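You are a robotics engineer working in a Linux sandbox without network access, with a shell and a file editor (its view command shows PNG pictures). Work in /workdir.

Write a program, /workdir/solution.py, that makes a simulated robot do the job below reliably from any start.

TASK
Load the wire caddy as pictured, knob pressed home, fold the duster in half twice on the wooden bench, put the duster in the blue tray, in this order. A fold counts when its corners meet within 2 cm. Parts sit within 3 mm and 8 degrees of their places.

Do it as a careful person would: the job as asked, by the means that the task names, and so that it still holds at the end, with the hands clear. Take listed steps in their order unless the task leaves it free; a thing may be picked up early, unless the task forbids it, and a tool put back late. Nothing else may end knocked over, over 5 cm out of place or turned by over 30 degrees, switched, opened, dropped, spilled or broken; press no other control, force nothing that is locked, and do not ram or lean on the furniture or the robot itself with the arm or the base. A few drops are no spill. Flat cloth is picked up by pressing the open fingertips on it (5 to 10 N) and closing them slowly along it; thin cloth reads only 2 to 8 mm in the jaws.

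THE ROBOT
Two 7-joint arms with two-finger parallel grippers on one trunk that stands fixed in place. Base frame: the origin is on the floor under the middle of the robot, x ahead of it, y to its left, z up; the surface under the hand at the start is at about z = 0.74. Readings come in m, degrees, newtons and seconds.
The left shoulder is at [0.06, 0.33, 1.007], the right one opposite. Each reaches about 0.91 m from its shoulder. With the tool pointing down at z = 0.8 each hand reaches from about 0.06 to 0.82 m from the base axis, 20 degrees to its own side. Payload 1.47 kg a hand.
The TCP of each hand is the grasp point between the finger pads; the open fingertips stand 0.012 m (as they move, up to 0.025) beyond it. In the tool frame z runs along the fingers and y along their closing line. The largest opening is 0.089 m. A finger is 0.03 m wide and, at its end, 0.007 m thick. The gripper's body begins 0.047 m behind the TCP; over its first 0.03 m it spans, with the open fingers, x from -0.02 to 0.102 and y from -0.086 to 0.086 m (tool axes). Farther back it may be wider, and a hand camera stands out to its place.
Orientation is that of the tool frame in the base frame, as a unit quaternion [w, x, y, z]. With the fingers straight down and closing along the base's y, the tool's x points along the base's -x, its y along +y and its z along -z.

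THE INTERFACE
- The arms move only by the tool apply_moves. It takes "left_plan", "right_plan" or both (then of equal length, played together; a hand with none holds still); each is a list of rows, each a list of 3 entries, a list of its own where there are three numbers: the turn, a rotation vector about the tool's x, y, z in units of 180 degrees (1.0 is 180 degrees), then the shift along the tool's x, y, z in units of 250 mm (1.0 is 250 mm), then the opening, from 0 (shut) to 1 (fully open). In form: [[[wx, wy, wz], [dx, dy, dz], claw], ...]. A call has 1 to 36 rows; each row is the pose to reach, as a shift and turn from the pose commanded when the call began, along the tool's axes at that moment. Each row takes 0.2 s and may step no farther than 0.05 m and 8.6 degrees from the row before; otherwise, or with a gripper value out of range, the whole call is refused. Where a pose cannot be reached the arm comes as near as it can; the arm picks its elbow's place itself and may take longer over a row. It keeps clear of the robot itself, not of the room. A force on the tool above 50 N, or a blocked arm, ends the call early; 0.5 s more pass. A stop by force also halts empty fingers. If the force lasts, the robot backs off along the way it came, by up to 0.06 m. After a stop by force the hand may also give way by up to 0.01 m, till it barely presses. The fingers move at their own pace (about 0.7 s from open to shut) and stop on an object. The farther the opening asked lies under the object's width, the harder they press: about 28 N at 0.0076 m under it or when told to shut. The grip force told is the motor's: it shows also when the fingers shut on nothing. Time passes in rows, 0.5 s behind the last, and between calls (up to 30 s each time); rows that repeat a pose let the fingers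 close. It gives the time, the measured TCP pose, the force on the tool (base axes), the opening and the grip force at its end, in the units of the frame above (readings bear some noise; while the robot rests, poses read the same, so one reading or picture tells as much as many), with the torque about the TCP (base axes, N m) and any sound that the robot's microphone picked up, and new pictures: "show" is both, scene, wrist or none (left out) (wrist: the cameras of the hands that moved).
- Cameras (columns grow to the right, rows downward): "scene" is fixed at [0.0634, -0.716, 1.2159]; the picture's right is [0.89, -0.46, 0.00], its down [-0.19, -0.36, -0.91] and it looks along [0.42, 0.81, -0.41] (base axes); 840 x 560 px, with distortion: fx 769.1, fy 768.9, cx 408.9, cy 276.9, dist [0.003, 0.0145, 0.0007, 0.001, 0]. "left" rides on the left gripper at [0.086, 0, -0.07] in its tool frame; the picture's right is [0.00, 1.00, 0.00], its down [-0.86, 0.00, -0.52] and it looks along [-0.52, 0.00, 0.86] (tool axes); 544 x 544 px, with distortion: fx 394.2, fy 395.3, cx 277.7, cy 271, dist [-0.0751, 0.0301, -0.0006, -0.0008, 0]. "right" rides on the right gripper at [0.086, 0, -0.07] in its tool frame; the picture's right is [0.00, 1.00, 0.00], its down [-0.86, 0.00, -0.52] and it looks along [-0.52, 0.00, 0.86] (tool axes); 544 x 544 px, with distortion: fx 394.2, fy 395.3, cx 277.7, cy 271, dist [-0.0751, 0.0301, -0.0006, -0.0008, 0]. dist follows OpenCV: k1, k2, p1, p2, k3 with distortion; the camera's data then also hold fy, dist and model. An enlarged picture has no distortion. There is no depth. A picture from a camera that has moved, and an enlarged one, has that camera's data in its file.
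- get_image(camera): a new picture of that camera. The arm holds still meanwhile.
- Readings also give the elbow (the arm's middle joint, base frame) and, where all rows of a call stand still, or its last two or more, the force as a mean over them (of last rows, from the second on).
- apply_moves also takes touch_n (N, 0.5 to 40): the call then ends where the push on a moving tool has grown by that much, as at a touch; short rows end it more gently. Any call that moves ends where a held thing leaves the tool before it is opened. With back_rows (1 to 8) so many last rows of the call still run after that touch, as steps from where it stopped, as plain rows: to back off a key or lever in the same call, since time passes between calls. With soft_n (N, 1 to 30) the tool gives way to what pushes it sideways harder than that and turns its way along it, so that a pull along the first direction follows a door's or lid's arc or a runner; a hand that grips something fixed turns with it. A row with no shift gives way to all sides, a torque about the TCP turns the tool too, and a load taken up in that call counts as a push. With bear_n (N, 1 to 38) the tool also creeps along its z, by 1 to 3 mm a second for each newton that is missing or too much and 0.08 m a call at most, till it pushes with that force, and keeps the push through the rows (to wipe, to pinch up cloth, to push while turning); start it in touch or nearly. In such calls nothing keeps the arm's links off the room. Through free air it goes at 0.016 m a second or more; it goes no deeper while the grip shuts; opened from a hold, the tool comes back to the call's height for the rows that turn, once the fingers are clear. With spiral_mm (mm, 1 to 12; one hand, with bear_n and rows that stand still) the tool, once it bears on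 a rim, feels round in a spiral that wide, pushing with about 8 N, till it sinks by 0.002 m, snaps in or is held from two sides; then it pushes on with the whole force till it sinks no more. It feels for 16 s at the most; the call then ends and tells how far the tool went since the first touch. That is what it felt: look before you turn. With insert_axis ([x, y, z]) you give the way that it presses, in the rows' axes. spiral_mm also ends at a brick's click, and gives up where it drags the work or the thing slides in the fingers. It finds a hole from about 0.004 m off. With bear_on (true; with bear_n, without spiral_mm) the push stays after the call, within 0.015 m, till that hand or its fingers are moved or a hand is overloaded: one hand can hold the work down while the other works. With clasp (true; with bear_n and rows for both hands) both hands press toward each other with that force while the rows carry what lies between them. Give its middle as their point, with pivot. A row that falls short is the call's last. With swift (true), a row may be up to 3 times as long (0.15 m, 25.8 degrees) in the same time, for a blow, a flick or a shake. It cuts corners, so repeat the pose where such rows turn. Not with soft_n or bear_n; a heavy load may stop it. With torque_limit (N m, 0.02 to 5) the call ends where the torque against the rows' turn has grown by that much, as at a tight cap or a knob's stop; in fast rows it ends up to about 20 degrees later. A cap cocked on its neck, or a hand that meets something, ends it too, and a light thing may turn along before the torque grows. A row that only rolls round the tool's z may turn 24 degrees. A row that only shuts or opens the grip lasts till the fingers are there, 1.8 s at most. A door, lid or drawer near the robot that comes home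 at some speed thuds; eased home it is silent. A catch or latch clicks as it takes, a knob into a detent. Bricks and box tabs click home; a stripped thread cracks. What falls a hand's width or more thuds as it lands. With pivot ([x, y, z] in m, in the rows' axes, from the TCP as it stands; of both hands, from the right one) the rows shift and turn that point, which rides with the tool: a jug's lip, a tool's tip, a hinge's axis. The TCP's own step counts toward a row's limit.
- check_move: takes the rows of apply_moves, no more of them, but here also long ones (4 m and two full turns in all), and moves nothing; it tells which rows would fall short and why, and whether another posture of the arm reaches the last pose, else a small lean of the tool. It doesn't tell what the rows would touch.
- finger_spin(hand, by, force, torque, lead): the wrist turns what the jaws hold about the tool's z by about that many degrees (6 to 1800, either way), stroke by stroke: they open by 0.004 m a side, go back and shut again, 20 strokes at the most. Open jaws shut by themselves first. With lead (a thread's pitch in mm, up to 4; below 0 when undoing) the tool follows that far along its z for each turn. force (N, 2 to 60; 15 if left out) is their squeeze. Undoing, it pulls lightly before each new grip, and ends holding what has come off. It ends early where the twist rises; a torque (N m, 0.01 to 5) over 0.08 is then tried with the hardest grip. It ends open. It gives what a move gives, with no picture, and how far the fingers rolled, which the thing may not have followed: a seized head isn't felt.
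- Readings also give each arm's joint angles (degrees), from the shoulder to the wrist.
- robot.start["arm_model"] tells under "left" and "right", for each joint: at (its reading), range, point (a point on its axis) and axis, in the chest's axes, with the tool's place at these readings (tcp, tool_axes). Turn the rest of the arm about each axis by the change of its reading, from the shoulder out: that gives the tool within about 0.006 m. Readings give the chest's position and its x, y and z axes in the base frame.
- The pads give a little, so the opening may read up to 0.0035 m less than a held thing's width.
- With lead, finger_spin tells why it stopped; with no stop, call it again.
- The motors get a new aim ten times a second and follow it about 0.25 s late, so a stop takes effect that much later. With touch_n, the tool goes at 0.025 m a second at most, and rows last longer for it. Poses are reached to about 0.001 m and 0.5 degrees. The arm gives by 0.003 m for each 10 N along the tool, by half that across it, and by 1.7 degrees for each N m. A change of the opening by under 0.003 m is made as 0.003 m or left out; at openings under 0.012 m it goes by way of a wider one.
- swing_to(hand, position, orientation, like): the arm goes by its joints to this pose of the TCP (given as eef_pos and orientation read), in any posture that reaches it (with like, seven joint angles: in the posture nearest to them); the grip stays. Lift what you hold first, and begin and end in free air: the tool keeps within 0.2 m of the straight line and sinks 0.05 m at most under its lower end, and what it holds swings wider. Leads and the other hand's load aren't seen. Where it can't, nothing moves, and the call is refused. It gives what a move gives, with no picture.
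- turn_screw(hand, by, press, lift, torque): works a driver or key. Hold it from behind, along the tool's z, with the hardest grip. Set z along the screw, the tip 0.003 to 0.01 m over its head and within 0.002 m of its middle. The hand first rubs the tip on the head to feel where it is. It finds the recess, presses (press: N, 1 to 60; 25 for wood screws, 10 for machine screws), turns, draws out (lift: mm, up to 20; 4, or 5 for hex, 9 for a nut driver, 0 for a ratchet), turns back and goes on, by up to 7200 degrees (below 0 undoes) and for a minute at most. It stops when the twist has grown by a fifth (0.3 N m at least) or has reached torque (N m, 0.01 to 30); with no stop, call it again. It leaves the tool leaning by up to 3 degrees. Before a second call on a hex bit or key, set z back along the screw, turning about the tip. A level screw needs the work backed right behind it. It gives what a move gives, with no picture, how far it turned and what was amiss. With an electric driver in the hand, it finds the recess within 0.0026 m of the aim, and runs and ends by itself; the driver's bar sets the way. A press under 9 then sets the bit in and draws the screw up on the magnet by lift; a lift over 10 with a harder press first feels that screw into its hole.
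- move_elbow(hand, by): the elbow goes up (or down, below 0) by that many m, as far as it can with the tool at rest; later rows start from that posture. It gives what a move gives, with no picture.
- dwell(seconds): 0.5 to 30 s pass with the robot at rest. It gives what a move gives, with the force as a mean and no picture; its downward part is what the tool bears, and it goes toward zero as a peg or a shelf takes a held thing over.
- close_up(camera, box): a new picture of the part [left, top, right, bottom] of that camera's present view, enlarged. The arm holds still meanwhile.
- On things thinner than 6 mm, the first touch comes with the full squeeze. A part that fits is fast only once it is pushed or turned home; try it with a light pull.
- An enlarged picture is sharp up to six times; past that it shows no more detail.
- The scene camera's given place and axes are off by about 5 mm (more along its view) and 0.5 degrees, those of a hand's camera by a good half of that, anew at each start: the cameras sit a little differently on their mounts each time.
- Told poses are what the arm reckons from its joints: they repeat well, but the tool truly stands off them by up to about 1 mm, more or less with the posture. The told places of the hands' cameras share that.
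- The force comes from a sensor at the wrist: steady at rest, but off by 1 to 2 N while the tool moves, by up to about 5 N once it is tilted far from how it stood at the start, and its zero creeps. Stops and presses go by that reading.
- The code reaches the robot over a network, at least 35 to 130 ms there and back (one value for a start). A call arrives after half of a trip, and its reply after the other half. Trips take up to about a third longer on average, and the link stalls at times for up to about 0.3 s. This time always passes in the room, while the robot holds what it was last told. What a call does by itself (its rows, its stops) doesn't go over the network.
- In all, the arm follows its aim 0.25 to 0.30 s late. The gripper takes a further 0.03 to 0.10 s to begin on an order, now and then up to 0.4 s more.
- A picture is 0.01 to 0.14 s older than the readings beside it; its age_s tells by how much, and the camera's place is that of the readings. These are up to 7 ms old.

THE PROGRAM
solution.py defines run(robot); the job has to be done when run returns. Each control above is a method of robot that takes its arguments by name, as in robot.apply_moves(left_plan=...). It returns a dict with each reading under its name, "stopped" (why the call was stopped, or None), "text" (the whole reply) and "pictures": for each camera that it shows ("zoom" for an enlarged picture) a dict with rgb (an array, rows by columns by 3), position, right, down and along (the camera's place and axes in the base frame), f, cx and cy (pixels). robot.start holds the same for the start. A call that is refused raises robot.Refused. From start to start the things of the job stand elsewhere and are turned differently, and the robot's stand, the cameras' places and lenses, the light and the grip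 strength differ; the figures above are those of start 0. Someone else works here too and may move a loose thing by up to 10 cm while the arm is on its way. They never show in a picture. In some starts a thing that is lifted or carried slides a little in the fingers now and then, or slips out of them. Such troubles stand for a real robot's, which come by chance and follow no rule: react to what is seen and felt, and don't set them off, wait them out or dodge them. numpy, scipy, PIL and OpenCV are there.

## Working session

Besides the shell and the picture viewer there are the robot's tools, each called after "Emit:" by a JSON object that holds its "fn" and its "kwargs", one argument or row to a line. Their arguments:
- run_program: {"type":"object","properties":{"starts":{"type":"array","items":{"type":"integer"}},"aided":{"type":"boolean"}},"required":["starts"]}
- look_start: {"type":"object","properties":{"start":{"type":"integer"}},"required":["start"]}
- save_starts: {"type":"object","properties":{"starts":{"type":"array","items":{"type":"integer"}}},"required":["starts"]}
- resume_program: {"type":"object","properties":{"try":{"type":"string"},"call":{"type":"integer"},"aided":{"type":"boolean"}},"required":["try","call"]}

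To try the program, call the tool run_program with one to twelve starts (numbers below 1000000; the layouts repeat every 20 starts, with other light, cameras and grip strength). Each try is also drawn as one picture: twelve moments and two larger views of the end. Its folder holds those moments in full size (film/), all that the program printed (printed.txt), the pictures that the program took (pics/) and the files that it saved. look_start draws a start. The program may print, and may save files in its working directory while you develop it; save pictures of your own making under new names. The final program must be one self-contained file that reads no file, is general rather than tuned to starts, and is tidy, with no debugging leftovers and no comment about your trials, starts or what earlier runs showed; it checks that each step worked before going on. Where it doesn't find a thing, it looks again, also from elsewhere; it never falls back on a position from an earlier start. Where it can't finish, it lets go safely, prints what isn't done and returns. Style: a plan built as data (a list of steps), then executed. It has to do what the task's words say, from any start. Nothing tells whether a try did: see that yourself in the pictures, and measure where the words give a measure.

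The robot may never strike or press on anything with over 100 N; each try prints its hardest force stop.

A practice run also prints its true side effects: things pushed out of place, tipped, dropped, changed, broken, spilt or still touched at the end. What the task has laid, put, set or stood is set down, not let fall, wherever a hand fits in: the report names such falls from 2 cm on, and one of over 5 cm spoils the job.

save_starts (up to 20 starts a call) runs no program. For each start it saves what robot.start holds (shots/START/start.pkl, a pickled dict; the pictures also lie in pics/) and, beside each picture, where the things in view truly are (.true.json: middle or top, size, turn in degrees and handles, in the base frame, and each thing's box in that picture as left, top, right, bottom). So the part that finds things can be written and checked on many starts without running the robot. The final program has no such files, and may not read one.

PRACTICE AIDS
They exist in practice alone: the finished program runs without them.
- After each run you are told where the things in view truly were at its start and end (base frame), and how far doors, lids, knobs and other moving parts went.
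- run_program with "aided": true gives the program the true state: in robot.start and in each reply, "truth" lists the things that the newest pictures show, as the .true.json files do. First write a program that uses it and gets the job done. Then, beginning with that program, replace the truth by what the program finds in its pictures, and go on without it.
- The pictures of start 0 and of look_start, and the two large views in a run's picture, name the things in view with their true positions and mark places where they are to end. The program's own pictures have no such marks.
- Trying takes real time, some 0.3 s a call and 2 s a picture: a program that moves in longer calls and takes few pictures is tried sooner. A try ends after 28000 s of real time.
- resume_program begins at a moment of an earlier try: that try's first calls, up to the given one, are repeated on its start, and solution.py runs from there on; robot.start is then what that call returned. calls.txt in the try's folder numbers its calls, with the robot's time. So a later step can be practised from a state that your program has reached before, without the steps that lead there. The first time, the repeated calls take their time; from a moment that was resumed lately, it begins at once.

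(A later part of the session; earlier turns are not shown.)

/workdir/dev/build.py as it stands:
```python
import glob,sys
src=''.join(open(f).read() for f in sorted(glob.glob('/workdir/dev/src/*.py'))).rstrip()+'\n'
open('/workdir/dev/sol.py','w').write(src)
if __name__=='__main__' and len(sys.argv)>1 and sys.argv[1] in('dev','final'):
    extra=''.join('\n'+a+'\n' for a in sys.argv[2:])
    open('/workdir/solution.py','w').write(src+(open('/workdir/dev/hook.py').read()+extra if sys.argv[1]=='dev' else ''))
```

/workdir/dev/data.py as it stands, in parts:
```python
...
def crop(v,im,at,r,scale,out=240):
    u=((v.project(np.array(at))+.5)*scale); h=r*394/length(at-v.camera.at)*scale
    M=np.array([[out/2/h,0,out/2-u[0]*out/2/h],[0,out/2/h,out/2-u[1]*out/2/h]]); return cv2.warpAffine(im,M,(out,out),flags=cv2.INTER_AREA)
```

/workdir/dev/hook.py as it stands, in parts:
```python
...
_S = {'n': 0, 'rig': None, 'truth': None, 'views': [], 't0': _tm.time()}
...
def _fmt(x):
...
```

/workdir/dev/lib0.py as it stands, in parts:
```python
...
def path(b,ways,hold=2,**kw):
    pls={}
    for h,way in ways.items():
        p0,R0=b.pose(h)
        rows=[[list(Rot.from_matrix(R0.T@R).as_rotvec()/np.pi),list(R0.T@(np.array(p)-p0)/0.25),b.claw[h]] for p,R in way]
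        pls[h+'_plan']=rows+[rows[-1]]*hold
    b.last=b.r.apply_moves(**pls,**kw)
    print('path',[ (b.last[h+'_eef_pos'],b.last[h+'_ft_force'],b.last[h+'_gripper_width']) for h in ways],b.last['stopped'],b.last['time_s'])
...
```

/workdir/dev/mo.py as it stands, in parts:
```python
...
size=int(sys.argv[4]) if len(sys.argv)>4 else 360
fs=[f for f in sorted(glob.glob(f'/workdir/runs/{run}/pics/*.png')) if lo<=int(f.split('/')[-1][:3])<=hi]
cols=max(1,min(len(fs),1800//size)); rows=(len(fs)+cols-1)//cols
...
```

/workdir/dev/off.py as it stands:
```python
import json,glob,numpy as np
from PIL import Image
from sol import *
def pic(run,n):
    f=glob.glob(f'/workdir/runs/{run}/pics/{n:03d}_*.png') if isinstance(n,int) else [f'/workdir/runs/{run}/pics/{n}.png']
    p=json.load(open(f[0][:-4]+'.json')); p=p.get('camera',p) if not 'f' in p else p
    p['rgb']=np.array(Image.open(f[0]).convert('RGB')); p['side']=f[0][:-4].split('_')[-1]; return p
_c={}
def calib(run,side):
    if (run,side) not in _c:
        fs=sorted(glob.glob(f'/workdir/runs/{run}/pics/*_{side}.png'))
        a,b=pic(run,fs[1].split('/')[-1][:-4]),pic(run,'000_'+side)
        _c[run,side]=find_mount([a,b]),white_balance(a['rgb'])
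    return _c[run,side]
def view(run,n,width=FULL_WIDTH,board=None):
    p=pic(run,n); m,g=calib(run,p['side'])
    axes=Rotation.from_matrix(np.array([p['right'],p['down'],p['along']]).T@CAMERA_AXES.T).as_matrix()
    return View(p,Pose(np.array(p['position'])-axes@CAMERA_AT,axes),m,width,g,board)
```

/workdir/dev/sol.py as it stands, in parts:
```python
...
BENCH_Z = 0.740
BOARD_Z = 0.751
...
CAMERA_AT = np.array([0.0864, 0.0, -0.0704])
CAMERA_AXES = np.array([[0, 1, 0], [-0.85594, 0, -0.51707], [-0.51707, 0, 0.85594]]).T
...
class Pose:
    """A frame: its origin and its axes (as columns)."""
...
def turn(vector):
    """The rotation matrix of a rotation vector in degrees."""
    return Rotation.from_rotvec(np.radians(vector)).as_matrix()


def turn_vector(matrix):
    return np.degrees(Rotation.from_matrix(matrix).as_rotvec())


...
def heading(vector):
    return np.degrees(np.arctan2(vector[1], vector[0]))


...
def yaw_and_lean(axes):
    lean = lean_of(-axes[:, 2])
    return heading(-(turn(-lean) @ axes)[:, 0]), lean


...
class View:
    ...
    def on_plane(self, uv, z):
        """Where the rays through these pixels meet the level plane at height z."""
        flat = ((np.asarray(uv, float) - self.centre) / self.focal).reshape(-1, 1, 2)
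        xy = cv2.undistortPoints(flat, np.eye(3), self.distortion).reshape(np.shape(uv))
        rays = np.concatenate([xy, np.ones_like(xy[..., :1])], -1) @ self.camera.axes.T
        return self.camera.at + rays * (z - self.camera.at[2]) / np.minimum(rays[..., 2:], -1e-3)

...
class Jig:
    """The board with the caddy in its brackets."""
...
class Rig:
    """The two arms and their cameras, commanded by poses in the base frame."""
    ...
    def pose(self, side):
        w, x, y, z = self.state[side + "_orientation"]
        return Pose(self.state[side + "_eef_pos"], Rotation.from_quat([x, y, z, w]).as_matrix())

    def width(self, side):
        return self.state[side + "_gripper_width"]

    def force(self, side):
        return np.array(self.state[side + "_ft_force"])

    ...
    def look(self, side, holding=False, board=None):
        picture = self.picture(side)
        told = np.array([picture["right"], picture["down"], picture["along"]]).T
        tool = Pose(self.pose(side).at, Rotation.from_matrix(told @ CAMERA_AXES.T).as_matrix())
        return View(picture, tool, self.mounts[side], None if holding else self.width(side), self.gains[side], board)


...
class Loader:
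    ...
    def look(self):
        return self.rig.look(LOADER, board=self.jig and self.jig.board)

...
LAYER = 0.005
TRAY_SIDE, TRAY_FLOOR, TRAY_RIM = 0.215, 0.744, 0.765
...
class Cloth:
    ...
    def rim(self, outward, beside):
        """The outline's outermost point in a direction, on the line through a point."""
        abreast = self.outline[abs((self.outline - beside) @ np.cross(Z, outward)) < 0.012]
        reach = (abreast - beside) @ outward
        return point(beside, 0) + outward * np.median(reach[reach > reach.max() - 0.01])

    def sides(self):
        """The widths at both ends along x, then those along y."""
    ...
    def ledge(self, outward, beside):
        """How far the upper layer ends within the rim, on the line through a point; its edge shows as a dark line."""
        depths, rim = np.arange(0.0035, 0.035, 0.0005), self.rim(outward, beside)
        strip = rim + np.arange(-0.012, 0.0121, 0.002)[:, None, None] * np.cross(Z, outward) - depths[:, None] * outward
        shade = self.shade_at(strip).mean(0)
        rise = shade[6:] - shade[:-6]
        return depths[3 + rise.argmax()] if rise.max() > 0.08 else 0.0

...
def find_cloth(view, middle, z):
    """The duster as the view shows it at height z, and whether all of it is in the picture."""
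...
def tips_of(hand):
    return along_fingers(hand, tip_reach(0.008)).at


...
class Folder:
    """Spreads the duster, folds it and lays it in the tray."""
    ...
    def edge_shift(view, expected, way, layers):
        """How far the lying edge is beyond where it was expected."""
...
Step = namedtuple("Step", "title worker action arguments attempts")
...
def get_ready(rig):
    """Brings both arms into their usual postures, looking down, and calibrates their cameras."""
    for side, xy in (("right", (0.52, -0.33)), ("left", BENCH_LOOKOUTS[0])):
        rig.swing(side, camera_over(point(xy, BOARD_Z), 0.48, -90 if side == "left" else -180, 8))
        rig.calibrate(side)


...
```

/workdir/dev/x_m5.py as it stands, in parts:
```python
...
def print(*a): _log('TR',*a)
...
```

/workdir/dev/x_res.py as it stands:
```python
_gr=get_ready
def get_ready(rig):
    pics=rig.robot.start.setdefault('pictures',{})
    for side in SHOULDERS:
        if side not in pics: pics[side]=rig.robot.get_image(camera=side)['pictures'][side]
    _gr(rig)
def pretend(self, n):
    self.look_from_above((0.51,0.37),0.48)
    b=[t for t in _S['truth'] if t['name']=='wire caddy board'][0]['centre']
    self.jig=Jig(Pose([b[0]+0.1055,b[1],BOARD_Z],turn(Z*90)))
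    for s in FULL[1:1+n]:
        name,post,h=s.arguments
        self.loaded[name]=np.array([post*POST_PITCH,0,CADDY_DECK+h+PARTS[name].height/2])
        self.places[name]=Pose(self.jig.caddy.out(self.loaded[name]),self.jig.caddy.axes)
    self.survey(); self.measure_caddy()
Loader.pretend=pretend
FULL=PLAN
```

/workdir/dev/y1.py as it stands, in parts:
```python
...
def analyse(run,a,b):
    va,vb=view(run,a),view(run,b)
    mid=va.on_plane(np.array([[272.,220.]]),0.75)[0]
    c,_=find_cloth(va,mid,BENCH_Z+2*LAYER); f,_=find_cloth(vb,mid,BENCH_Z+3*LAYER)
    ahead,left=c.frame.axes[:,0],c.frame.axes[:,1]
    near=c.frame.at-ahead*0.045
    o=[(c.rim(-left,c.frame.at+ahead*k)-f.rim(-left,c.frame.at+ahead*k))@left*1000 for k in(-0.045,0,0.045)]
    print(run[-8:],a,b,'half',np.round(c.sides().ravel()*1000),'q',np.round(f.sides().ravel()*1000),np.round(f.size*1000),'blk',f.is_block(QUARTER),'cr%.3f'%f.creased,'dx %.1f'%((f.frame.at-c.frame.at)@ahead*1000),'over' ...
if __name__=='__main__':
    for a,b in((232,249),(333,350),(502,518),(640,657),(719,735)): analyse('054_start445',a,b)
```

```bash
cd /workdir/dev && cat > y2.py <<'EOF'
from off import *
import sys,os,re
def one(run,a,m,b,tag=''):
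    va,vb=view(run,a),view(run,b)
    mid=va.on_plane(np.array([[272.,220.]]),0.75)[0]
    c,_=find_cloth(va,mid,BENCH_Z+2*LAYER); f,_=find_cloth(vb,mid,BENCH_Z+3*LAYER)
    ahead,left=c.frame.axes[:,0],c.frame.axes[:,1]
    o=[(c.rim(-left,c.frame.at+ahead*k)-f.rim(-left,c.frame.at+ahead*k))@left*1000 for k in(-0.045,0,0.045)]
    vm=view(run,m,0.009)
    goal=c.rim(-left,c.frame.at-ahead*0.012)
    es=Folder.edge_shift(vm,goal,-left,2)
    lean=yaw_and_lean(vm.tool.axes)[1]
    print(run[-3:],'at',np.round(c.frame.at[:2]*1000),'h%.1f'%heading(ahead),'half',np.round(c.sides().ravel()*1000),'q',np.round(f.sides().ravel()*1000),'over',np.round(o,0),'ledge %.1f'%(1000*f.ledge(-left,c.frame.at-ahead*0.045)),'es %.1f'%(es*1000),'lean %.1f'%lean[0],'tip-goal %.1f z %.1f'%((tips_of(vm.tool)-goal)@left*1000,tips_of(vm.tool)[2]*1000),tag,flush=True)
if __name__=='__main__':
    for r in sorted(glob.glob('/workdir/runs/05[24]_start*')):
        run=os.path.basename(r); L=[int(os.path.basename(x)[:3]) for x in sorted(glob.glob(r+'/pics/*.png'))]
        try: one(run,L[-9],L[-7],L[-6])
        except Exception as e: print(run,'?',e)
    for t in((232,241,249),(333,342,350),(502,511,518),(640,650,657)): one('054_start445',*t)
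EOF
timeout 550 python3 y2.py
```

```text
424 at [402.  19.] h0.2 half [139. 137. 271. 266.] q [135. 136. 133. 137.] over [ 2.  1. -3.] ledge 12.5 es -1.0 lean 9.5 tip-goal 66.7 z 814.5 
425 at [446.  26.] h3.5 half [135. 119. 125. 161.] q [135. 136. 133. 138.] over [106. 123. 137.] ledge 9.0 es 0.0 lean 9.6 tip-goal -53.0 z 813.8 
426 at [354. 121.] h-0.5 half [137. 136. 272. 267.] q [136. 138. 134. 142.] over [ 5.  0. -4.] ledge 15.0 es -2.7 lean 9.0 tip-goal 67.8 z 814.4 
427 at [488. 110.] h-0.5 half [137. 136. 273. 267.] q [135. 136. 134. 140.] over [ 2. -4. -5.] ledge 14.0 es -4.7 lean 9.6 tip-goal 68.8 z 812.2 
428 at [407. 107.] h-0.0 half [138. 136. 270. 266.] q [137. 136. 133. 140.] over [ 2. -2. -4.] ledge 14.0 es -1.0 lean 9.3 tip-goal 68.6 z 814.5 
429 at [402. -32.] h0.5 half [139. 137. 272. 274.] q [138. 137. 134. 139.] over [-2. -2. -4.] ledge 10.0 es -3.5 lean 9.4 tip-goal 69.6 z 813.9 
430 at [353.  64.] h1.1 half [138. 136. 274. 268.] q [138. 136. 134. 138.] over [ 1. -2. -4.] ledge 12.0 es -1.2 lean 9.3 tip-goal 68.7 z 814.5 
431 at [451.  18.] h2.7 half [140. 109. 125. 160.] q [137. 135. 132. 137.] over [109. 123. 139.] ledge 10.5 es 0.0 lean 9.2 tip-goal -52.8 z 811.9 
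432 at [449.  67.] h0.7 half [137. 137. 271. 268.] q [136. 138. 134. 139.] over [ 4.  2. -3.] ledge 12.5 es -0.5 lean 9.5 tip-goal 68.8 z 814.0 
433 at [399.  64.] h-0.7 half [138. 138. 271. 266.] q [138. 138. 133. 137.] over [ 1. -1. -3.] ledge 12.5 es -0.7 lean 9.5 tip-goal 68.0 z 814.1 
434 at [400.  16.] h-0.5 half [137. 139. 271. 267.] q [135. 137. 134. 139.] over [ 2.  1. -4.] ledge 15.0 es -1.5 lean 9.2 tip-goal 69.7 z 815.6 
435 at [354. -24.] h-0.8 half [135. 138. 271. 267.] q [138. 138. 134. 139.] over [ 3.  1. -3.] ledge 12.5 es -1.7 lean 9.5 tip-goal 68.8 z 812.8 
436 at [353. -46.] h0.9 half [136. 136. 272. 266.] q [137. 137. 134. 140.] over [ 6.  3. -3.] ledge 12.0 es -2.5 lean 9.5 tip-goal 64.4 z 813.7 
437 at [405.  70.] h-0.2 half [137. 137. 271. 269.] q [137. 137. 135. 141.] over [6. 5. 1.] ledge 10.0 es -2.5 lean 9.3 tip-goal 65.4 z 814.0 
438 at [396. 106.] h0.0 half [137.  95. 135. 172.] q [136. 136. 134. 139.] over [102. 119. 131.] ledge 12.0 es 0.0 lean 9.1 tip-goal -46.1 z 814.4 
439 at [455. 121.] h0.2 half [136. 136. 272. 270.] q [134. 138. 137. 143.] over [ 6.  3. -1.] ledge 0.0 es -4.0 lean 9.1 tip-goal 65.3 z 816.7 
440 at [351. 115.] h1.4 half [137. 137. 271. 267.] q [134. 139. 134. 141.] over [ 8.  5. -1.] ledge 12.0 es -2.0 lean 9.2 tip-goal 64.0 z 815.1 
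441 at [353.  16.] h0.0 half [139. 137. 273. 265.] q [137. 136. 134. 141.] over [ 9.  4. -1.] ledge 13.0 es -1.5 lean 9.4 tip-goal 65.5 z 813.5 
442 at [455. 108.] h0.5 half [137. 137. 274. 268.] q [136. 137. 134. 142.] over [ 7.  3. -2.] ledge 14.5 es -3.0 lean 9.6 tip-goal 64.7 z 814.3 
443 at [452.  60.] h0.2 half [136. 138. 270. 266.] q [137. 136. 135. 139.] over [7. 6. 4.] ledge 11.5 es -0.5 lean 9.3 tip-goal 64.5 z 813.9 
444 at [405.  64.] h-0.8 half [133.  92. 135. 170.] q [139. 139. 137. 141.] over [104. 121. 135.] ledge 11.5 es 0.0 lean 9.3 tip-goal -46.5 z 815.6 
445 at [448. -31.] h-1.4 half [135. 137. 273. 268.] q [134. 136. 136. 146.] over [11. 11.  6.] ledge 15.0 es -2.0 lean 10.0 tip-goal 65.7 z 812.2 
446 at [352. 117.] h1.3 half [138. 138. 272. 267.] q [135. 139. 134. 140.] over [ 5.  2. -3.] ledge 12.0 es -0.5 lean 9.4 tip-goal 63.7 z 814.4 
447 at [486. 108.] h0.0 half [137. 136. 271. 267.] q [136. 138. 133. 141.] over [ 9.  5. -1.] ledge 14.0 es -3.2 lean 9.4 tip-goal 64.9 z 812.7 
445 at [455. -32.] h0.3 half [137. 138. 272. 267.] q [135. 134. 140. 152.] over [21. 18. 13.] ledge 18.0 es -5.0 lean 9.7 tip-goal 65.8 z 813.2 
445 at [458. -32.] h-0.2 half [134. 136. 275. 267.] q [141. 136. 140. 145.] over [16. 13.  6.] ledge 13.0 es -5.0 lean 9.7 tip-goal 65.9 z 813.0 
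445 at [459. -34.] h-0.6 half [135. 136. 275. 269.] q [139. 134. 143. 147.] over [18. 16. 11.] ledge 12.0 es -4.5 lean 9.4 tip-goal 65.1 z 812.9 
445 at [458. -34.] h0.5 half [135. 136. 274. 270.] q [140. 134. 139. 147.] over [17. 15. 10.] ledge 13.5 es -4.5 lean 9.8 tip-goal 66.0 z 812.7 
```

```bash
cd /workdir/dev && cat > y3.py <<'EOF'
from off import *
import sys,os,re
def one(run,a,h,m,b,tag=''):
    va,vb=view(run,a),view(run,b)
    mid=va.on_plane(np.array([[272.,220.]]),0.75)[0]
    c,_=find_cloth(va,mid,BENCH_Z+2*LAYER); f,_=find_cloth(vb,mid,BENCH_Z+3*LAYER)
    ahead,left=c.frame.axes[:,0],c.frame.axes[:,1]
    o=[(c.rim(-left,c.frame.at+ahead*k)-f.rim(-left,c.frame.at+ahead*k))@left*1000 for k in(-0.045,0,0.045)]
    vm=view(run,m,0.009); vh=view(run,h,0.049)
    goal=c.rim(-left,c.frame.at-ahead*0.012); edge=c.rim(left,c.frame.at-ahead*0.012)
    es=Folder.edge_shift(vm,goal,-left,2); eh=Folder.edge_shift(vh,edge,left,2)
    mt=calib(run,'left')[0]
    crease=(f.rim(left,c.frame.at)-goal)@left
    print(run[-3:],'at',np.round(c.frame.at[:2]*1000),'over',np.round(o,0),'ledge %.1f'%(1000*f.ledge(-left,c.frame.at-ahead*0.045)),'es %.1f'%(es*1000),'eh %.1f'%(eh*1000),'crease %.1f'%(crease*1000),'hover %.1f'%((tips_of(vh.tool)-edge)@left*1000),'mount',np.round((mt.at-CAMERA_AT)*1000,1),np.round(turn_vector(CAMERA_AXES.T@mt.axes),2),flush=True)
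if __name__=='__main__':
    for r in sorted(glob.glob('/workdir/runs/05[24]_start*')):
        run=os.path.basename(r); L=[int(os.path.basename(x)[:3]) for x in sorted(glob.glob(r+'/pics/*.png'))]
        try:
            k=-9 if run[-3:] not in('425','431','438','444') else -10
            one(run,L[k],L[-8],L[-7],L[-6])
        except Exception as e: print(run,'?',e)
    for t in((232,234,241,249),(333,335,342,350),(502,504,511,518),(640,642,650,657)): one('054_start445',*t)
EOF
timeout 550 python3 y3.py; sed -n '205,232p' ../runs/054_start445/calls.txt | tr '\n' ';'
```

```text
424 at [402.  19.] over [ 2.  1. -3.] ledge 12.5 es -1.0 eh 1.5 crease 136.0 hover -14.2 mount [-4.1 -2.5  4. ] [-0.06  0.08  0.16]
425 at [452. -27.] over [-3. -3. -5.] ledge 9.5 es -3.0 eh 0.0 crease 139.9 hover -200.2 mount [-1.5 -1.2 -1.3] [-0.08  0.    0.01]
426 at [354. 121.] over [ 5.  0. -4.] ledge 15.0 es -2.7 eh 1.5 crease 137.5 hover -15.4 mount [ 1.8  1.2 -5. ] [ 0.01  0.   -0.12]
427 at [488. 110.] over [ 2. -4. -5.] ledge 14.0 es -4.7 eh 0.5 crease 140.0 hover -14.4 mount [-1.8 -2.2 -3.4] [-0.05 -0.11 -0.15]
428 at [407. 107.] over [ 2. -2. -4.] ledge 14.0 es -1.0 eh 0.0 crease 138.0 hover -15.4 mount [ 3.7  2.4 -3. ] [0.02 0.16 0.29]
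429 at [402. -32.] over [-2. -2. -4.] ledge 10.0 es -3.5 eh 0.5 crease 139.6 hover -14.8 mount [-2.1 -0.9  5.4] [-0.07  0.05  0.02]
430 at [353.  64.] over [ 1. -2. -4.] ledge 12.0 es -1.2 eh 0.0 crease 138.2 hover -15.2 mount [ 3.8  0.2 -0.4] [0.08 0.16 0.2 ]
431 at [450.  18.] over [108. 123. 138.] ledge 10.5 es 0.0 eh 0.0 crease 15.7 hover -14.2 mount [-0.4  1.7  3.9] [-0.02  0.07  0.05]
432 at [449.  67.] over [ 4.  2. -3.] ledge 12.5 es -0.5 eh 0.0 crease 136.3 hover -16.6 mount [-1.5 -0.5  5.1] [-0.02 -0.01 -0.06]
433 at [399.  64.] over [ 1. -1. -3.] ledge 12.5 es -0.7 eh 0.0 crease 136.6 hover -14.2 mount [ 4.4  1.4 -0.4] [0.06 0.07 0.01]
434 at [400.  16.] over [ 2.  1. -4.] ledge 15.0 es -1.5 eh -0.5 crease 138.1 hover -15.8 mount [ 2.8  0.6 -3.8] [ 0.1  -0.03 -0.27]
435 at [354. -24.] over [ 3.  1. -3.] ledge 12.5 es -1.7 eh 1.0 crease 135.8 hover -14.7 mount [-1.3  2.9  1.6] [0.01 0.14 0.09]
436 at [353. -46.] over [ 6.  3. -3.] ledge 12.0 es -2.5 eh 2.3 crease 134.7 hover -15.9 mount [-4.2 -1.   1.2] [-0.09 -0.11 -0.09]
437 at [405.  70.] over [6. 5. 1.] ledge 10.0 es -2.5 eh 2.0 crease 135.0 hover -15.6 mount [ 1.5 -3.4 -4.6] [-0.03 -0.11 -0.02]
438 at [396. 106.] over [102. 118. 131.] ledge 12.0 es 0.0 eh 0.5 crease 24.7 hover -16.5 mount [ 2.2  1.2 -4.9] [ 0.04  0.07 -0.05]
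439 at [455. 121.] over [ 6.  3. -1.] ledge 0.0 es -4.0 eh 2.0 crease 137.0 hover -15.4 mount [-1.9 -1.  -2.6] [-0.07 -0.08 -0.1 ]
440 at [351. 115.] over [ 8.  5. -1.] ledge 12.0 es -2.0 eh 1.0 crease 134.4 hover -14.2 mount [-2.6  0.6  4.8] [-0.05  0.03  0.05]
441 at [353.  16.] over [ 9.  4. -1.] ledge 13.0 es -1.5 eh 1.0 crease 133.0 hover -16.8 mount [-1.1  1.4 -5.4] [-0.03  0.11  0.23]
442 at [455. 108.] over [ 7.  3. -2.] ledge 14.5 es -3.0 eh 0.0 crease 135.9 hover -15.1 mount [-3.8 -0.3  5.1] [-0.07  0.12  0.27]
443 at [452.  60.] over [7. 6. 4.] ledge 11.5 es -0.5 eh 1.0 crease 132.6 hover -14.5 mount [ 1.  -2.  -1.4] [0.01 0.12 0.3 ]
444 at [406.  19.] over [6. 5. 1.] ledge 11.0 es -1.0 eh 0.5 crease 134.9 hover -16.4 mount [-0.6  3.2 -2.3] [-0.01  0.12  0.01]
445 at [448. -31.] over [11. 11.  6.] ledge 15.0 es -2.0 eh 1.0 crease 130.9 hover -16.0 mount [-2.9  1.   0.8] [-0.04  0.03  0.1 ]
446 at [352. 117.] over [ 5.  2. -3.] ledge 12.0 es -0.5 eh -1.0 crease 135.8 hover -15.6 mount [-2.9  2.2  3.1] [-0.02  0.15  0.08]
447 at [486. 108.] over [ 9.  5. -1.] ledge 14.0 es -3.2 eh 0.5 crease 133.6 hover -15.0 mount [-0.9 -0.2  5.7] [ 0.03 -0.09 -0.21]
445 at [455. -32.] over [21. 18. 13.] ledge 18.0 es -5.0 eh 3.0 crease 130.6 hover -15.2 mount [-2.9  1.   0.8] [-0.04  0.03  0.1 ]
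445 at [458. -32.] over [16. 13.  6.] ledge 13.0 es -5.0 eh 2.5 crease 130.9 hover -13.9 mount [-2.9  1.   0.8] [-0.04  0.03  0.1 ]
445 at [459. -34.] over [18. 16. 11.] ledge 12.0 es -4.5 eh 3.0 crease 129.8 hover -14.1 mount [-2.9  1.   0.8] [-0.04  0.03  0.1 ]
445 at [458. -34.] over [17. 15. 10.] ledge 13.5 es -4.5 eh 2.0 crease 128.0 hover -16.2 mount [-2.9  1.   0.8] [-0.04  0.03  0.1 ]
205 396.2 s apply_moves;206 398.4 s apply_moves;207 400.2 s apply_moves;208 401.1 s apply_moves;209 402.4 s swing_to;210 402.5 s get_image;211 403.9 s apply_moves;212 404.8 s apply_moves;213 405.9 s swing_to;214 405.9 s get_image;215 406.4 s get_image;216 409.6 s apply_moves;217 409.6 s get_image;218 410.7 s apply_moves;219 412.6 s apply_moves;220 420.2 s apply_moves;221 424.4 s apply_moves;222 430.1 s apply_moves;223 431.7 s apply_moves;224 434.1 s apply_moves;225 436.7 s apply_moves;226 436.8 s get_image;227 442.4 s apply_moves;228 442.5 s get_image;229 442.7 s get_image;230 443.8 s apply_moves;231 445.4 s apply_moves;232 453.1 s apply_moves;
```

```bash
cd /workdir && python3 - <<'EOF'
from PIL import Image, ImageDraw
import glob,os
S=330
rows=[("054_start445",["234_left","241_left","249_left"]),("054_start445",["721_left","728_left","735_left"]),("052_start425",None),("054_start443",["255_left","262_left","268_left"])]
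L=[os.path.basename(x)[:-4] for x in sorted(glob.glob('/workdir/runs/052_start425/pics/*.png'))]
print(L[-12:])
rows[2]=("052_start425",L[-8:-5])
im=Image.new("RGB",(4*S,4*S))
for r,(run,ns) in enumerate(rows):
    last=sorted(glob.glob(f'/workdir/runs/{run}/pics/*.png'))[-1]
    for i,n in enumerate(ns+[os.path.basename(last)[:-4]]):
        x=Image.open(f"/workdir/runs/{run}/pics/{n}.png").convert("RGB")
        if i==2: x=x.crop((230,90,470,330))
        if i==3: x=x.crop((150,80,400,330))
        x=x.resize((S,S)); ImageDraw.Draw(x).text((4,4),run[-3:]+' '+n,fill=(255,0,0))
        im.paste(x,(i*S,r*S))
im.save("/tmp/mo.png")
EOF
python3 - <<'EOF'
import re
for run,lo,hi in (("054_start445",196,204),("054_start443",222,236),("052_start425",214,232)):
    pass
EOF
grep -n "" runs/054_start445/calls.txt | sed -n '186,204p' | cut -d: -f2 | tr '\n' ';'; echo; tail -42 runs/054_start443/calls.txt | head -24 | tr '\n' ';'
```

```text
['232_left', '233_right', '243_left', '246_left', '253_left', '254_left', '262_left', '263_left', '266_right', '268_right', '277_right', '283_right']
186 361.8 s apply_moves;187 364.9 s apply_moves;188 368.0 s apply_moves;189 368.9 s apply_moves;190 371.1 s swing_to;191 374.9 s apply_moves;192 375.8 s apply_moves;193 376.9 s swing_to;194 377.0 s get_image;195 380.1 s apply_moves;196 380.2 s get_image;197 381.4 s apply_moves;198 383.3 s apply_moves;199 384.5 s apply_moves;200 387.5 s apply_moves;201 388.8 s apply_moves;202 392.0 s apply_moves;203 392.0 s get_image;204 394.5 s apply_moves;
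209 390.6 s apply_moves;210 394.4 s apply_moves;211 395.2 s apply_moves;212 397.2 s swing_to;213 400.4 s apply_moves;214 400.5 s get_image;215 403.7 s apply_moves;216 403.7 s get_image;217 405.1 s apply_moves;218 406.9 s apply_moves;219 408.0 s apply_moves;220 411.0 s apply_moves;221 417.2 s apply_moves;222 420.2 s apply_moves;223 420.3 s get_image;224 422.8 s apply_moves;225 424.4 s apply_moves;226 426.6 s apply_moves;227 428.4 s apply_moves;228 428.4 s get_image;229 429.8 s apply_moves;230 429.9 s get_image;231 433.1 s apply_moves;232 435.7 s apply_moves;
```

View /tmp/mo.png

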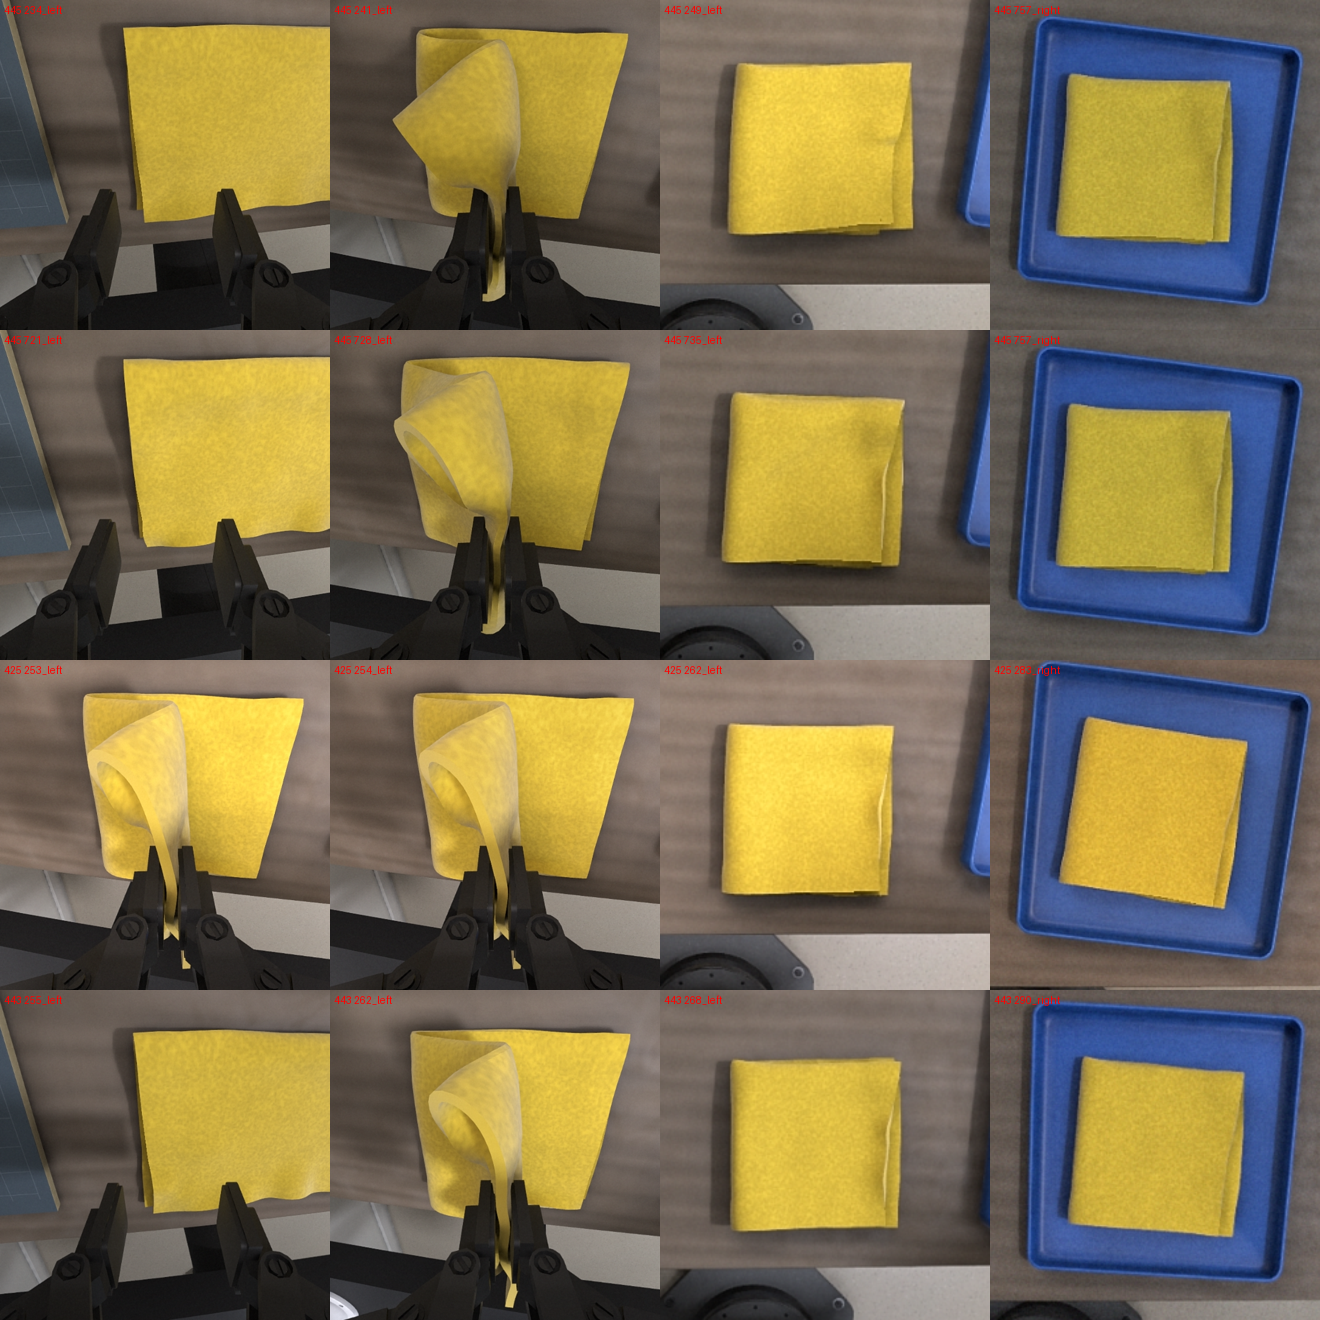

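```bash
cd /workdir/dev && cat > x_ov.py <<'EOF'
def corners_now(rig,tag,side='left'):
    rig.look(side)
    d=[t for t in _S['truth'] if t['name']=='duster']
    print('%-10s'%tag,'tips',np.round(tips_of(rig.pose(side))*1000,1),'w%.1f'%(rig.width(side)*1000),'gf',rig.state[side+'_grip_force'],'F',rig.force(side),np.round(np.array(d[0]['own_corners'])*1000).astype(int).tolist() if d else None)
_ap=Rig.apply
TRACE=[0]
def _a(self,plans,options):
    _ap(self,plans,options)
    if TRACE[0]: corners_now(self,'%d'%len(plans.get('left_plan',[])))
Rig.apply=_a
_cd=Folder.come_down
def _c(self,*a): _cd(self,*a); TRACE[0]=1; corners_now(self.rig,'down')
Folder.come_down=_c
_rl=Folder.release
def _r(self,*a,**k): _rl(self,*a,**k); TRACE[0]=0
Folder.release=_r
PLAN=[Step('pretend','loader','pretend',(8,),1),PLAN[12]._replace(attempts=1)]
EOF
python3 build.py dev "$(cat x_res.py)" "$(cat x_ov.py)"
```

```text
(no output)
```

Emit:
{"fn": "resume_program", "kwargs": {
  "try": "054_start445",
  "call": 194,
  "aided": true
}}

```text
start 445: the program ran to its end; ended at 425 s after 39 calls; force stops 0; side effects: none; picture: runs/055_start445/film.png
truly, at the start (base frame, m): wire reel middle [0.489, 0.395, 0.763], turned -171.0 degrees; wire reel middle [0.508, 0.211, 0.763], turned -90.0 degrees; wire reel middle [0.404, 0.44, 0.76], turned -73.0 degrees; wire reel middle [0.498, 0.294, 0.763], turned 123.0 degrees; wire reel middle [0.415, 0.181, 0.763], turned -24.0 degrees; wire reel middle [0.409, 0.292, 0.763], turned -76.0 degrees; top bar middle [0.569, 0.317, 0.758], turned -90.0 degrees; knob middle [0.534, 0.151, 0.748], turned -110.0 degrees; duster middle [0.56, 0.001, 0.758], its own corners [[0.5, 0.015, 0.743], [0.542, -0.067, 0.743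], [0.653, -0.081, 0.743], [0.581, 0.15, 0.746]], 44% lying open; wooden bench top [0.745, 0.015, 0.74], turned -90.0 degrees; blue tray top [0.494, -0.341, 0.744], turned -97.0 degrees; wire caddy board middle [0.54, 0.295, 0.748], turned -90.0 degrees; wire caddy middle [0.645, 0.295, 0.793], turned -90.0 degrees; red plug middle [0.619, 0.476, 0.746], turned -1.0 degrees; red plug middle [0.661, 0.476, 0.746], turned -179.0 degrees; black plug middle [0.694, 0.476, 0.746], turned -1.0 degrees
truly, at the end (base frame, m): wire reel middle [0.646, 0.361, 0.775], turned -171.0 degrees; wire reel middle [0.646, 0.295, 0.775], turned -103.0 degrees; wire reel middle [0.646, 0.229, 0.775], turned -73.0 degrees; wire reel middle [0.646, 0.361, 0.799], turned 123.0 degrees; wire reel middle [0.645, 0.295, 0.799], turned -24.0 degrees; wire reel middle [0.646, 0.229, 0.799], turned -76.0 degrees; top bar middle [0.646, 0.295, 0.818], turned -90.0 degrees; knob middle [0.646, 0.295, 0.834], turned -109.0 degrees; duster middle [0.455, -0.098, 0.753], its own corners [[0.396, -0.155, 0.762], [0.395, -0.16, 0.744], [0.391, -0.158, 0.749], [0.392, -0.168, 0.758]], 25% lying open; wooden bench top [0.745, 0.015, 0.74], turned -90.0 degrees; blue tray top [0.494, -0.341, 0.744], turned -97.0 degrees; blue tray middle [0.494, -0.341, 0.752], turned -97.0 degrees
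down       tips [445.   86.8 742.6] w48.4 gf 0.3 F [-0.3  0.   1.8] [[396, 105, 745], [395, -162, 745], [391, -160, 751], [390, 99, 755]]
3          tips [445.4  86.8 741.9] w48.8 gf 1.1 F [-1.9  0.6  6.7] [[396, 105, 746], [395, -162, 745], [391, -160, 751], [390, 98, 755]]
12         tips [444.7  68.6 745.4] w11.2 gf 8.5 F [-0.6  4.5  9.2] [[409, 96, 746], [395, -160, 745], [391, -158, 751], [401, 96, 758]]
2          tips [444.7  68.1 745. ] w9.2 gf 25.5 F [-0.7  3.7  8.3] [[411, 96, 746], [395, -160, 745], [391, -158, 751], [403, 96, 758]]
12         tips [ 443.7 -102.   813.1] w8.5 gf 22.4 F [ 0.3  0.1 -0.1] [[408, -79, 825], [395, -160, 745], [391, -158, 751], [403, -87, 840]]
9          tips [ 444.8 -126.9  762.7] w7.9 gf 21.8 F [ 0.4 -0.5  0.9] [[407, -108, 779], [395, -160, 745], [391, -158, 750], [403, -126, 794]]
3          tips [ 445.1 -126.7  762.4] w36.0 gf 0.2 F [ 0.7 -0.2  0.2] [[397, -150, 776], [395, -160, 745], [391, -158, 750], [392, -160, 778]]
8          tips [ 446.  -145.6  876. ] w36.0 gf 0.0 F [ 0.7 -0.1 -0.2] [[396, -155, 762], [395, -160, 744], [391, -158, 749], [392, -168, 758]]
The caddy is loaded, and the duster lies folded in the tray.
```

Emit:
{"fn": "resume_program", "kwargs": {
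  "try": "048_start416",
  "call": 168,
  "aided": true
}}

```text
start 416: the program ran to its end; ended at 352 s after 39 calls; force stops 0; side effects: none; picture: runs/056_start416/film.png
truly, at the start (base frame, m): wire reel middle [0.413, 0.399, 0.763], turned 27.0 degrees; wire reel middle [0.408, 0.211, 0.763], turned -90.0 degrees; wire reel middle [0.296, 0.421, 0.763], turned 31.0 degrees; wire reel middle [0.408, 0.295, 0.763], turned -90.0 degrees; wire reel middle [0.299, 0.178, 0.763], turned 180.0 degrees; wire reel middle [0.304, 0.275, 0.763], turned 57.0 degrees; top bar middle [0.469, 0.317, 0.758], turned -90.0 degrees; knob middle [0.469, 0.187, 0.759], turned -90.0 degrees; duster middle [0.46, 0.001, 0.758], its own corners [[0.4, 0.015, 0.743], [0.442, -0.067, 0.743], [0.554, -0.081, 0.743], [0.481, 0.15, 0.746]], 44% lying open; wooden bench top [0.645, 0.015, 0.74], turned -90.0 degrees; blue tray top [0.405, -0.377, 0.744], turned -90.0 degrees; wire caddy leaflet middle [0.717, 0.007, 0.873], turned -91.0 degrees; wire caddy board middle [0.44, 0.295, 0.748], turned -90.0 degrees; red plug middle [0.519, 0.476, 0.746], turned -1.0 degrees; wire caddy middle [0.545, 0.295, 0.793], turned -90.0 degrees; red plug middle [0.561, 0.476, 0.746], turned -179.0 degrees
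truly, at the end (base frame, m): wire reel middle [0.545, 0.361, 0.775], turned -3.0 degrees; wire reel middle [0.545, 0.295, 0.775], turned -26.0 degrees; wire reel middle [0.546, 0.229, 0.775], turned 30.0 degrees; wire reel middle [0.546, 0.36, 0.799], turned -90.0 degrees; wire reel middle [0.545, 0.295, 0.799], turned 180.0 degrees; wire reel middle [0.546, 0.23, 0.799], turned 56.0 degrees; top bar middle [0.546, 0.295, 0.818], turned -90.0 degrees; knob middle [0.546, 0.295, 0.834], turned -89.0 degrees; duster middle [0.349, -0.117, 0.753], its own corners [[0.283, -0.172, 0.763], [0.292, -0.181, 0.744], [0.283, -0.176, 0.749], [0.286, -0.186, 0.757]], 26% lying open; wooden bench top [0.645, 0.015, 0.74], turned -90.0 degrees; blue tray top [0.405, -0.377, 0.744], turned -90.0 degrees; blue tray middle [0.405, -0.377, 0.752], turned -90.0 degrees
down       tips [340.8  69.6 742.1] w49.1 gf 0.4 F [-0.2 -0.7  1.6] [[286, 84, 747], [293, -182, 747], [284, -177, 754], [287, 73, 752]]
3          tips [340.8  69.6 741.2] w49.1 gf 1.3 F [-1.8  1.1  8. ] [[286, 84, 747], [293, -182, 747], [284, -177, 754], [287, 73, 752]]
12         tips [340.4  51.2 745.2] w11.2 gf 11.6 F [-0.4  4.3  8.8] [[297, 80, 743], [292, -181, 747], [283, -175, 754], [292, 71, 767]]
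2          tips [340.5  50.8 744.9] w9.7 gf 23.0 F [0.4 4.2 7.7] [[298, 80, 743], [292, -181, 747], [283, -175, 754], [292, 70, 768]]
12         tips [ 340.3 -118.2  813.7] w8.8 gf 21.3 F [ 0.6 -0.2 -0.5] [[290, -98, 827], [292, -181, 747], [283, -175, 754], [290, -127, 842]]
9          tips [ 339.2 -144.5  762.5] w7.1 gf 16.7 F [ 0.3 -0.4  0.9] [[291, -128, 779], [293, -181, 747], [284, -176, 752], [296, -169, 787]]
3          tips [ 339.4 -145.7  762.9] w36.0 gf 0.0 F [ 0.4 -0.1 -0.3] [[290, -137, 789], [292, -181, 746], [283, -176, 751], [289, -180, 777]]
8          tips [ 339.3 -164.1  876.9] w36.0 gf 0.1 F [0.3 0.  0.2] [[283, -172, 763], [292, -181, 744], [283, -176, 749], [286, -186, 757]]
The caddy is loaded, and the duster lies folded in the tray.
```

```bash
cd /workdir/dev && cat > mk_exact.py <<'EOF'
import sys
from off import *
run=sys.argv[1]; board=eval(sys.argv[2]); tray=eval(sys.argv[3]); seen=eval(sys.argv[4])
out="def get_ready(rig):\n"
for side in('left','right'):
    m,g=calib(run,side)
    out+=f"    rig.mounts['{side}']=Pose({m.at.tolist()},{m.axes.tolist()}); rig.gains['{side}']=np.float32({g.tolist()})\n"
out+=f'''_li=Folder.__init__
def _fi(self,rig,loader):
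    _li(self,rig,loader); loader.jig=Jig(Pose([{board[0]}+0.1055,{board[1]},BOARD_Z],turn(Z*90)))
    self.tray=Pose([{tray[0]},{tray[1]},TRAY_FLOOR],turn(Z*{tray[2]})); self.last_seen=np.array([{seen[0]},{seen[1]},0.])
Folder.__init__=_fi
'''
print(out)
EOF
python3 mk_exact.py 054_start445 "(0.54,0.295)" "(0.494,-0.341,-7)" "(0.52,-0.03)" > x_445.py
cat > x_ov2.py <<'EOF'
_ap=Rig.apply
def _a(self,plans,options):
    t=self.state['time_s']; _ap(self,plans,options)
    print('  rows',len(plans.get('left_plan',[])),'dt %.1f'%(self.state['time_s']-t),'tips',np.round(tips_of(self.pose('left'))*1000,1),_fmt(self.pose('left')),'w%.1f'%(self.width('left')*1000),self.force('left'),np.round(self.state['left_joint angles']).astype(int).tolist())
Rig.apply=_a
PLAN=[PLAN[12]._replace(attempts=1)]
EOF
python3 build.py dev "$(cat x_445.py)" "$(cat x_ov2.py)"
```

```text
(no output)
```

Emit:
{"fn": "resume_program", "kwargs": {
  "try": "054_start445",
  "call": 194,
  "aided": true
}}

```text
start 445: the program ran to its end; ended at 406 s after 17 calls; force stops 0; side effects: none; picture: runs/057_start445/film.png
truly, at the start (base frame, m): wire reel middle [0.489, 0.395, 0.763], turned -171.0 degrees; wire reel middle [0.508, 0.211, 0.763], turned -90.0 degrees; wire reel middle [0.404, 0.44, 0.76], turned -73.0 degrees; wire reel middle [0.498, 0.294, 0.763], turned 123.0 degrees; wire reel middle [0.415, 0.181, 0.763], turned -24.0 degrees; wire reel middle [0.409, 0.292, 0.763], turned -76.0 degrees; top bar middle [0.569, 0.317, 0.758], turned -90.0 degrees; knob middle [0.534, 0.151, 0.748], turned -110.0 degrees; duster middle [0.56, 0.001, 0.758], its own corners [[0.5, 0.015, 0.743], [0.542, -0.067, 0.743], [0.653, -0.081, 0.743], [0.581, 0.15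, 0.746]], 44% lying open; wooden bench top [0.745, 0.015, 0.74], turned -90.0 degrees; blue tray top [0.494, -0.341, 0.744], turned -97.0 degrees; wire caddy board middle [0.54, 0.295, 0.748], turned -90.0 degrees; wire caddy middle [0.645, 0.295, 0.793], turned -90.0 degrees; red plug middle [0.619, 0.476, 0.746], turned -1.0 degrees; red plug middle [0.661, 0.476, 0.746], turned -179.0 degrees; black plug middle [0.694, 0.476, 0.746], turned -1.0 degrees
truly, at the end (base frame, m): wire reel middle [0.646, 0.361, 0.775], turned -171.0 degrees; wire reel middle [0.646, 0.295, 0.775], turned -103.0 degrees; wire reel middle [0.646, 0.229, 0.775], turned -73.0 degrees; wire reel middle [0.646, 0.361, 0.799], turned 123.0 degrees; wire reel middle [0.645, 0.295, 0.799], turned -24.0 degrees; wire reel middle [0.646, 0.229, 0.799], turned -76.0 degrees; top bar middle [0.646, 0.295, 0.818], turned -90.0 degrees; knob middle [0.646, 0.295, 0.834], turned -109.0 degrees; duster middle [0.456, -0.098, 0.753], its own corners [[0.399, -0.157, 0.762], [0.395, -0.161, 0.744], [0.391, -0.159, 0.749], [0.395, -0.169, 0.76]], 25% lying open; wooden bench top [0.745, 0.015, 0.74], turned -90.0 degrees; blue tray top [0.494, -0.341, 0.744], turned -97.0 degrees; blue tray middle [0.494, -0.341, 0.752], turned -97.0 degrees
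  rows 9 dt 4.1 tips [443.   84.4 800.1] <442.9 87.6 824.9 y-180 l-7.3,-0.1> w48.4 [ 0.1 -0.1 -0.1] [49, 8, -19, 135, 16, 35, 18]
  rows 2 dt 2.0 tips [443.4  87.6 767.1] <443.4 90.8 791.9 y-180 l-7.3,-0.0> w48.4 [-0.1  0.1  0.1] [48, 13, -17, 135, 20, 30, 14]
  rows 6 dt 1.8 tips [443.2  86.5 742.9] <443.2 89.7 767.7 y-180 l-7.3,-0.0> w48.4 [-0.2  0.   1.1] [50, 17, -18, 135, 26, 27, 10]
  rows 3 dt 1.3 tips [443.2  86.5 741.9] <443.2 89.6 766.7 y-180 l-7.2,-0.0> w48.8 [-2.5  1.3  7.2] [50, 17, -18, 135, 26, 27, 10]
  rows 12 dt 3.0 tips [445.3  67.8 745.4] <445.2 79.5 767.5 y-180 l-28.0,-0.3> w10.8 [0.8 2.5 6.2] [31, 17, -3, 136, 65, 28, -30]
  rows 2 dt 1.2 tips [445.2  66.6 745. ] <445.2 78.4 767.0 y-180 l-28.1,-0.0> w9.2 [0.  1.2 5.6] [30, 17, -3, 136, 65, 28, -30]
  rows 12 dt 3.0 tips [ 444.  -101.4  812.7] <444.0 -105.5 837.4 y180 l9.5,-0.0> w7.9 [0.6 0.  0. ] [59, 35, -10, 90, 0, 63, 50]
  rows 9 dt 2.6 tips [ 445.8 -127.8  761.9] <445.9 -137.2 785.1 y-180 l22.1,0.3> w7.9 [ 0.5 -0.5  0.8] [61, 56, -11, 63, -4, 80, 55]
  rows 3 dt 1.6 tips [ 445.7 -127.7  761.9] <445.8 -137.1 785.1 y-180 l22.1,0.3> w36.0 [ 0.5 -0.1  0.3] [61, 56, -11, 63, -4, 80, 55]
  rows 8 dt 2.4 tips [ 445.9 -146.4  876.7] <446.0 -155.8 899.9 y-180 l22.1,0.3> w36.0 [ 0.6 -0.2  0.1] [61, 57, -11, 41, -4, 100, 53]
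  rows 6 dt 2.6 tips [ 409.3  -31.9 1072.4] <400.2 -31.9 1095.7 y180 l-0.0,-21.4> w88.4 [ 0.3  0.3 -0.5] [67, -8, -12, 109, -21, 67, 61]
  rows 1 dt 1.6 tips [ 409.2  -31.9 1073.4] <400.1 -31.9 1096.7 y180 l-0.0,-21.4> w88.4 [ 0.3  0.3 -0.5] [67, -8, -12, 109, -21, 67, 61]
The caddy is loaded, and the duster lies folded in the tray.
```

```bash
cd /workdir && ls runs/057_start445/pics | grep png | tr '\n' ' '; python3 - <<'EOF'
from PIL import Image, ImageDraw
import glob,os
S=440
L=[x for x in sorted(glob.glob('/workdir/runs/057_start445/pics/*left.png'))][-3:]
O=[f'/workdir/runs/054_start445/pics/{n}_left.png' for n in(234,241,249)]
im=Image.new("RGB",(3*S,2*S))
for r,fs in enumerate((O,L)):
    for i,f in enumerate(fs):
        x=Image.open(f).convert("RGB")
        if i==2: x=x.crop((230,90,470,330))
        x=x.resize((S,S)); ImageDraw.Draw(x).text((4,4),f[-32:],fill=(255,0,0)); im.paste(x,(i*S,r*S))
im.save("/tmp/mo.png")
EOF
sed -n '194,212p' runs/054_start445/calls.txt | tr '\n' ';'; echo; tail -17 runs/057_start445/calls.txt | tr '\n' ';'; grep -E "edge_shift|see" runs/057_start445/log.txt
```

```text
234_left.png 235_left.png 237_left.png 244_left.png 252_left.png 194 377.0 s get_image;195 380.1 s apply_moves;196 380.2 s get_image;197 381.4 s apply_moves;198 383.3 s apply_moves;199 384.5 s apply_moves;200 387.5 s apply_moves;201 388.8 s apply_moves;202 392.0 s apply_moves;203 392.0 s get_image;204 394.5 s apply_moves;205 396.2 s apply_moves;206 398.4 s apply_moves;207 400.2 s apply_moves;208 401.1 s apply_moves;209 402.4 s swing_to;210 402.5 s get_image;211 403.9 s apply_moves;212 404.8 s apply_moves;
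195 377.1 s get_image;196 381.1 s apply_moves;197 381.2 s get_image;198 383.1 s apply_moves;199 384.9 s apply_moves;200 386.2 s apply_moves;201 389.2 s apply_moves;202 390.4 s apply_moves;203 393.4 s apply_moves;204 393.5 s get_image;205 396.0 s apply_moves;206 397.6 s apply_moves;207 400.0 s apply_moves;208 402.6 s apply_moves;209 404.2 s apply_moves;210 405.6 s swing_to;211 405.7 s get_image; 377.0 see 2 -> Cloth (456.0 -32.2 0.0 h0.3 l0.0,0.0) size [139. 274.] sides [137. 138. 272. 267.] area 0.0368 cr 0.000
 393.4 edge_shift [0.4463, -0.167, 0.0] -0.003
 405.6 see 3 -> Cloth (455.7 -102.2 0.0 h1.6 l0.0,0.0) size [140. 141.] sides [135. 140. 134. 140.] area 0.0186 cr 0.000
```

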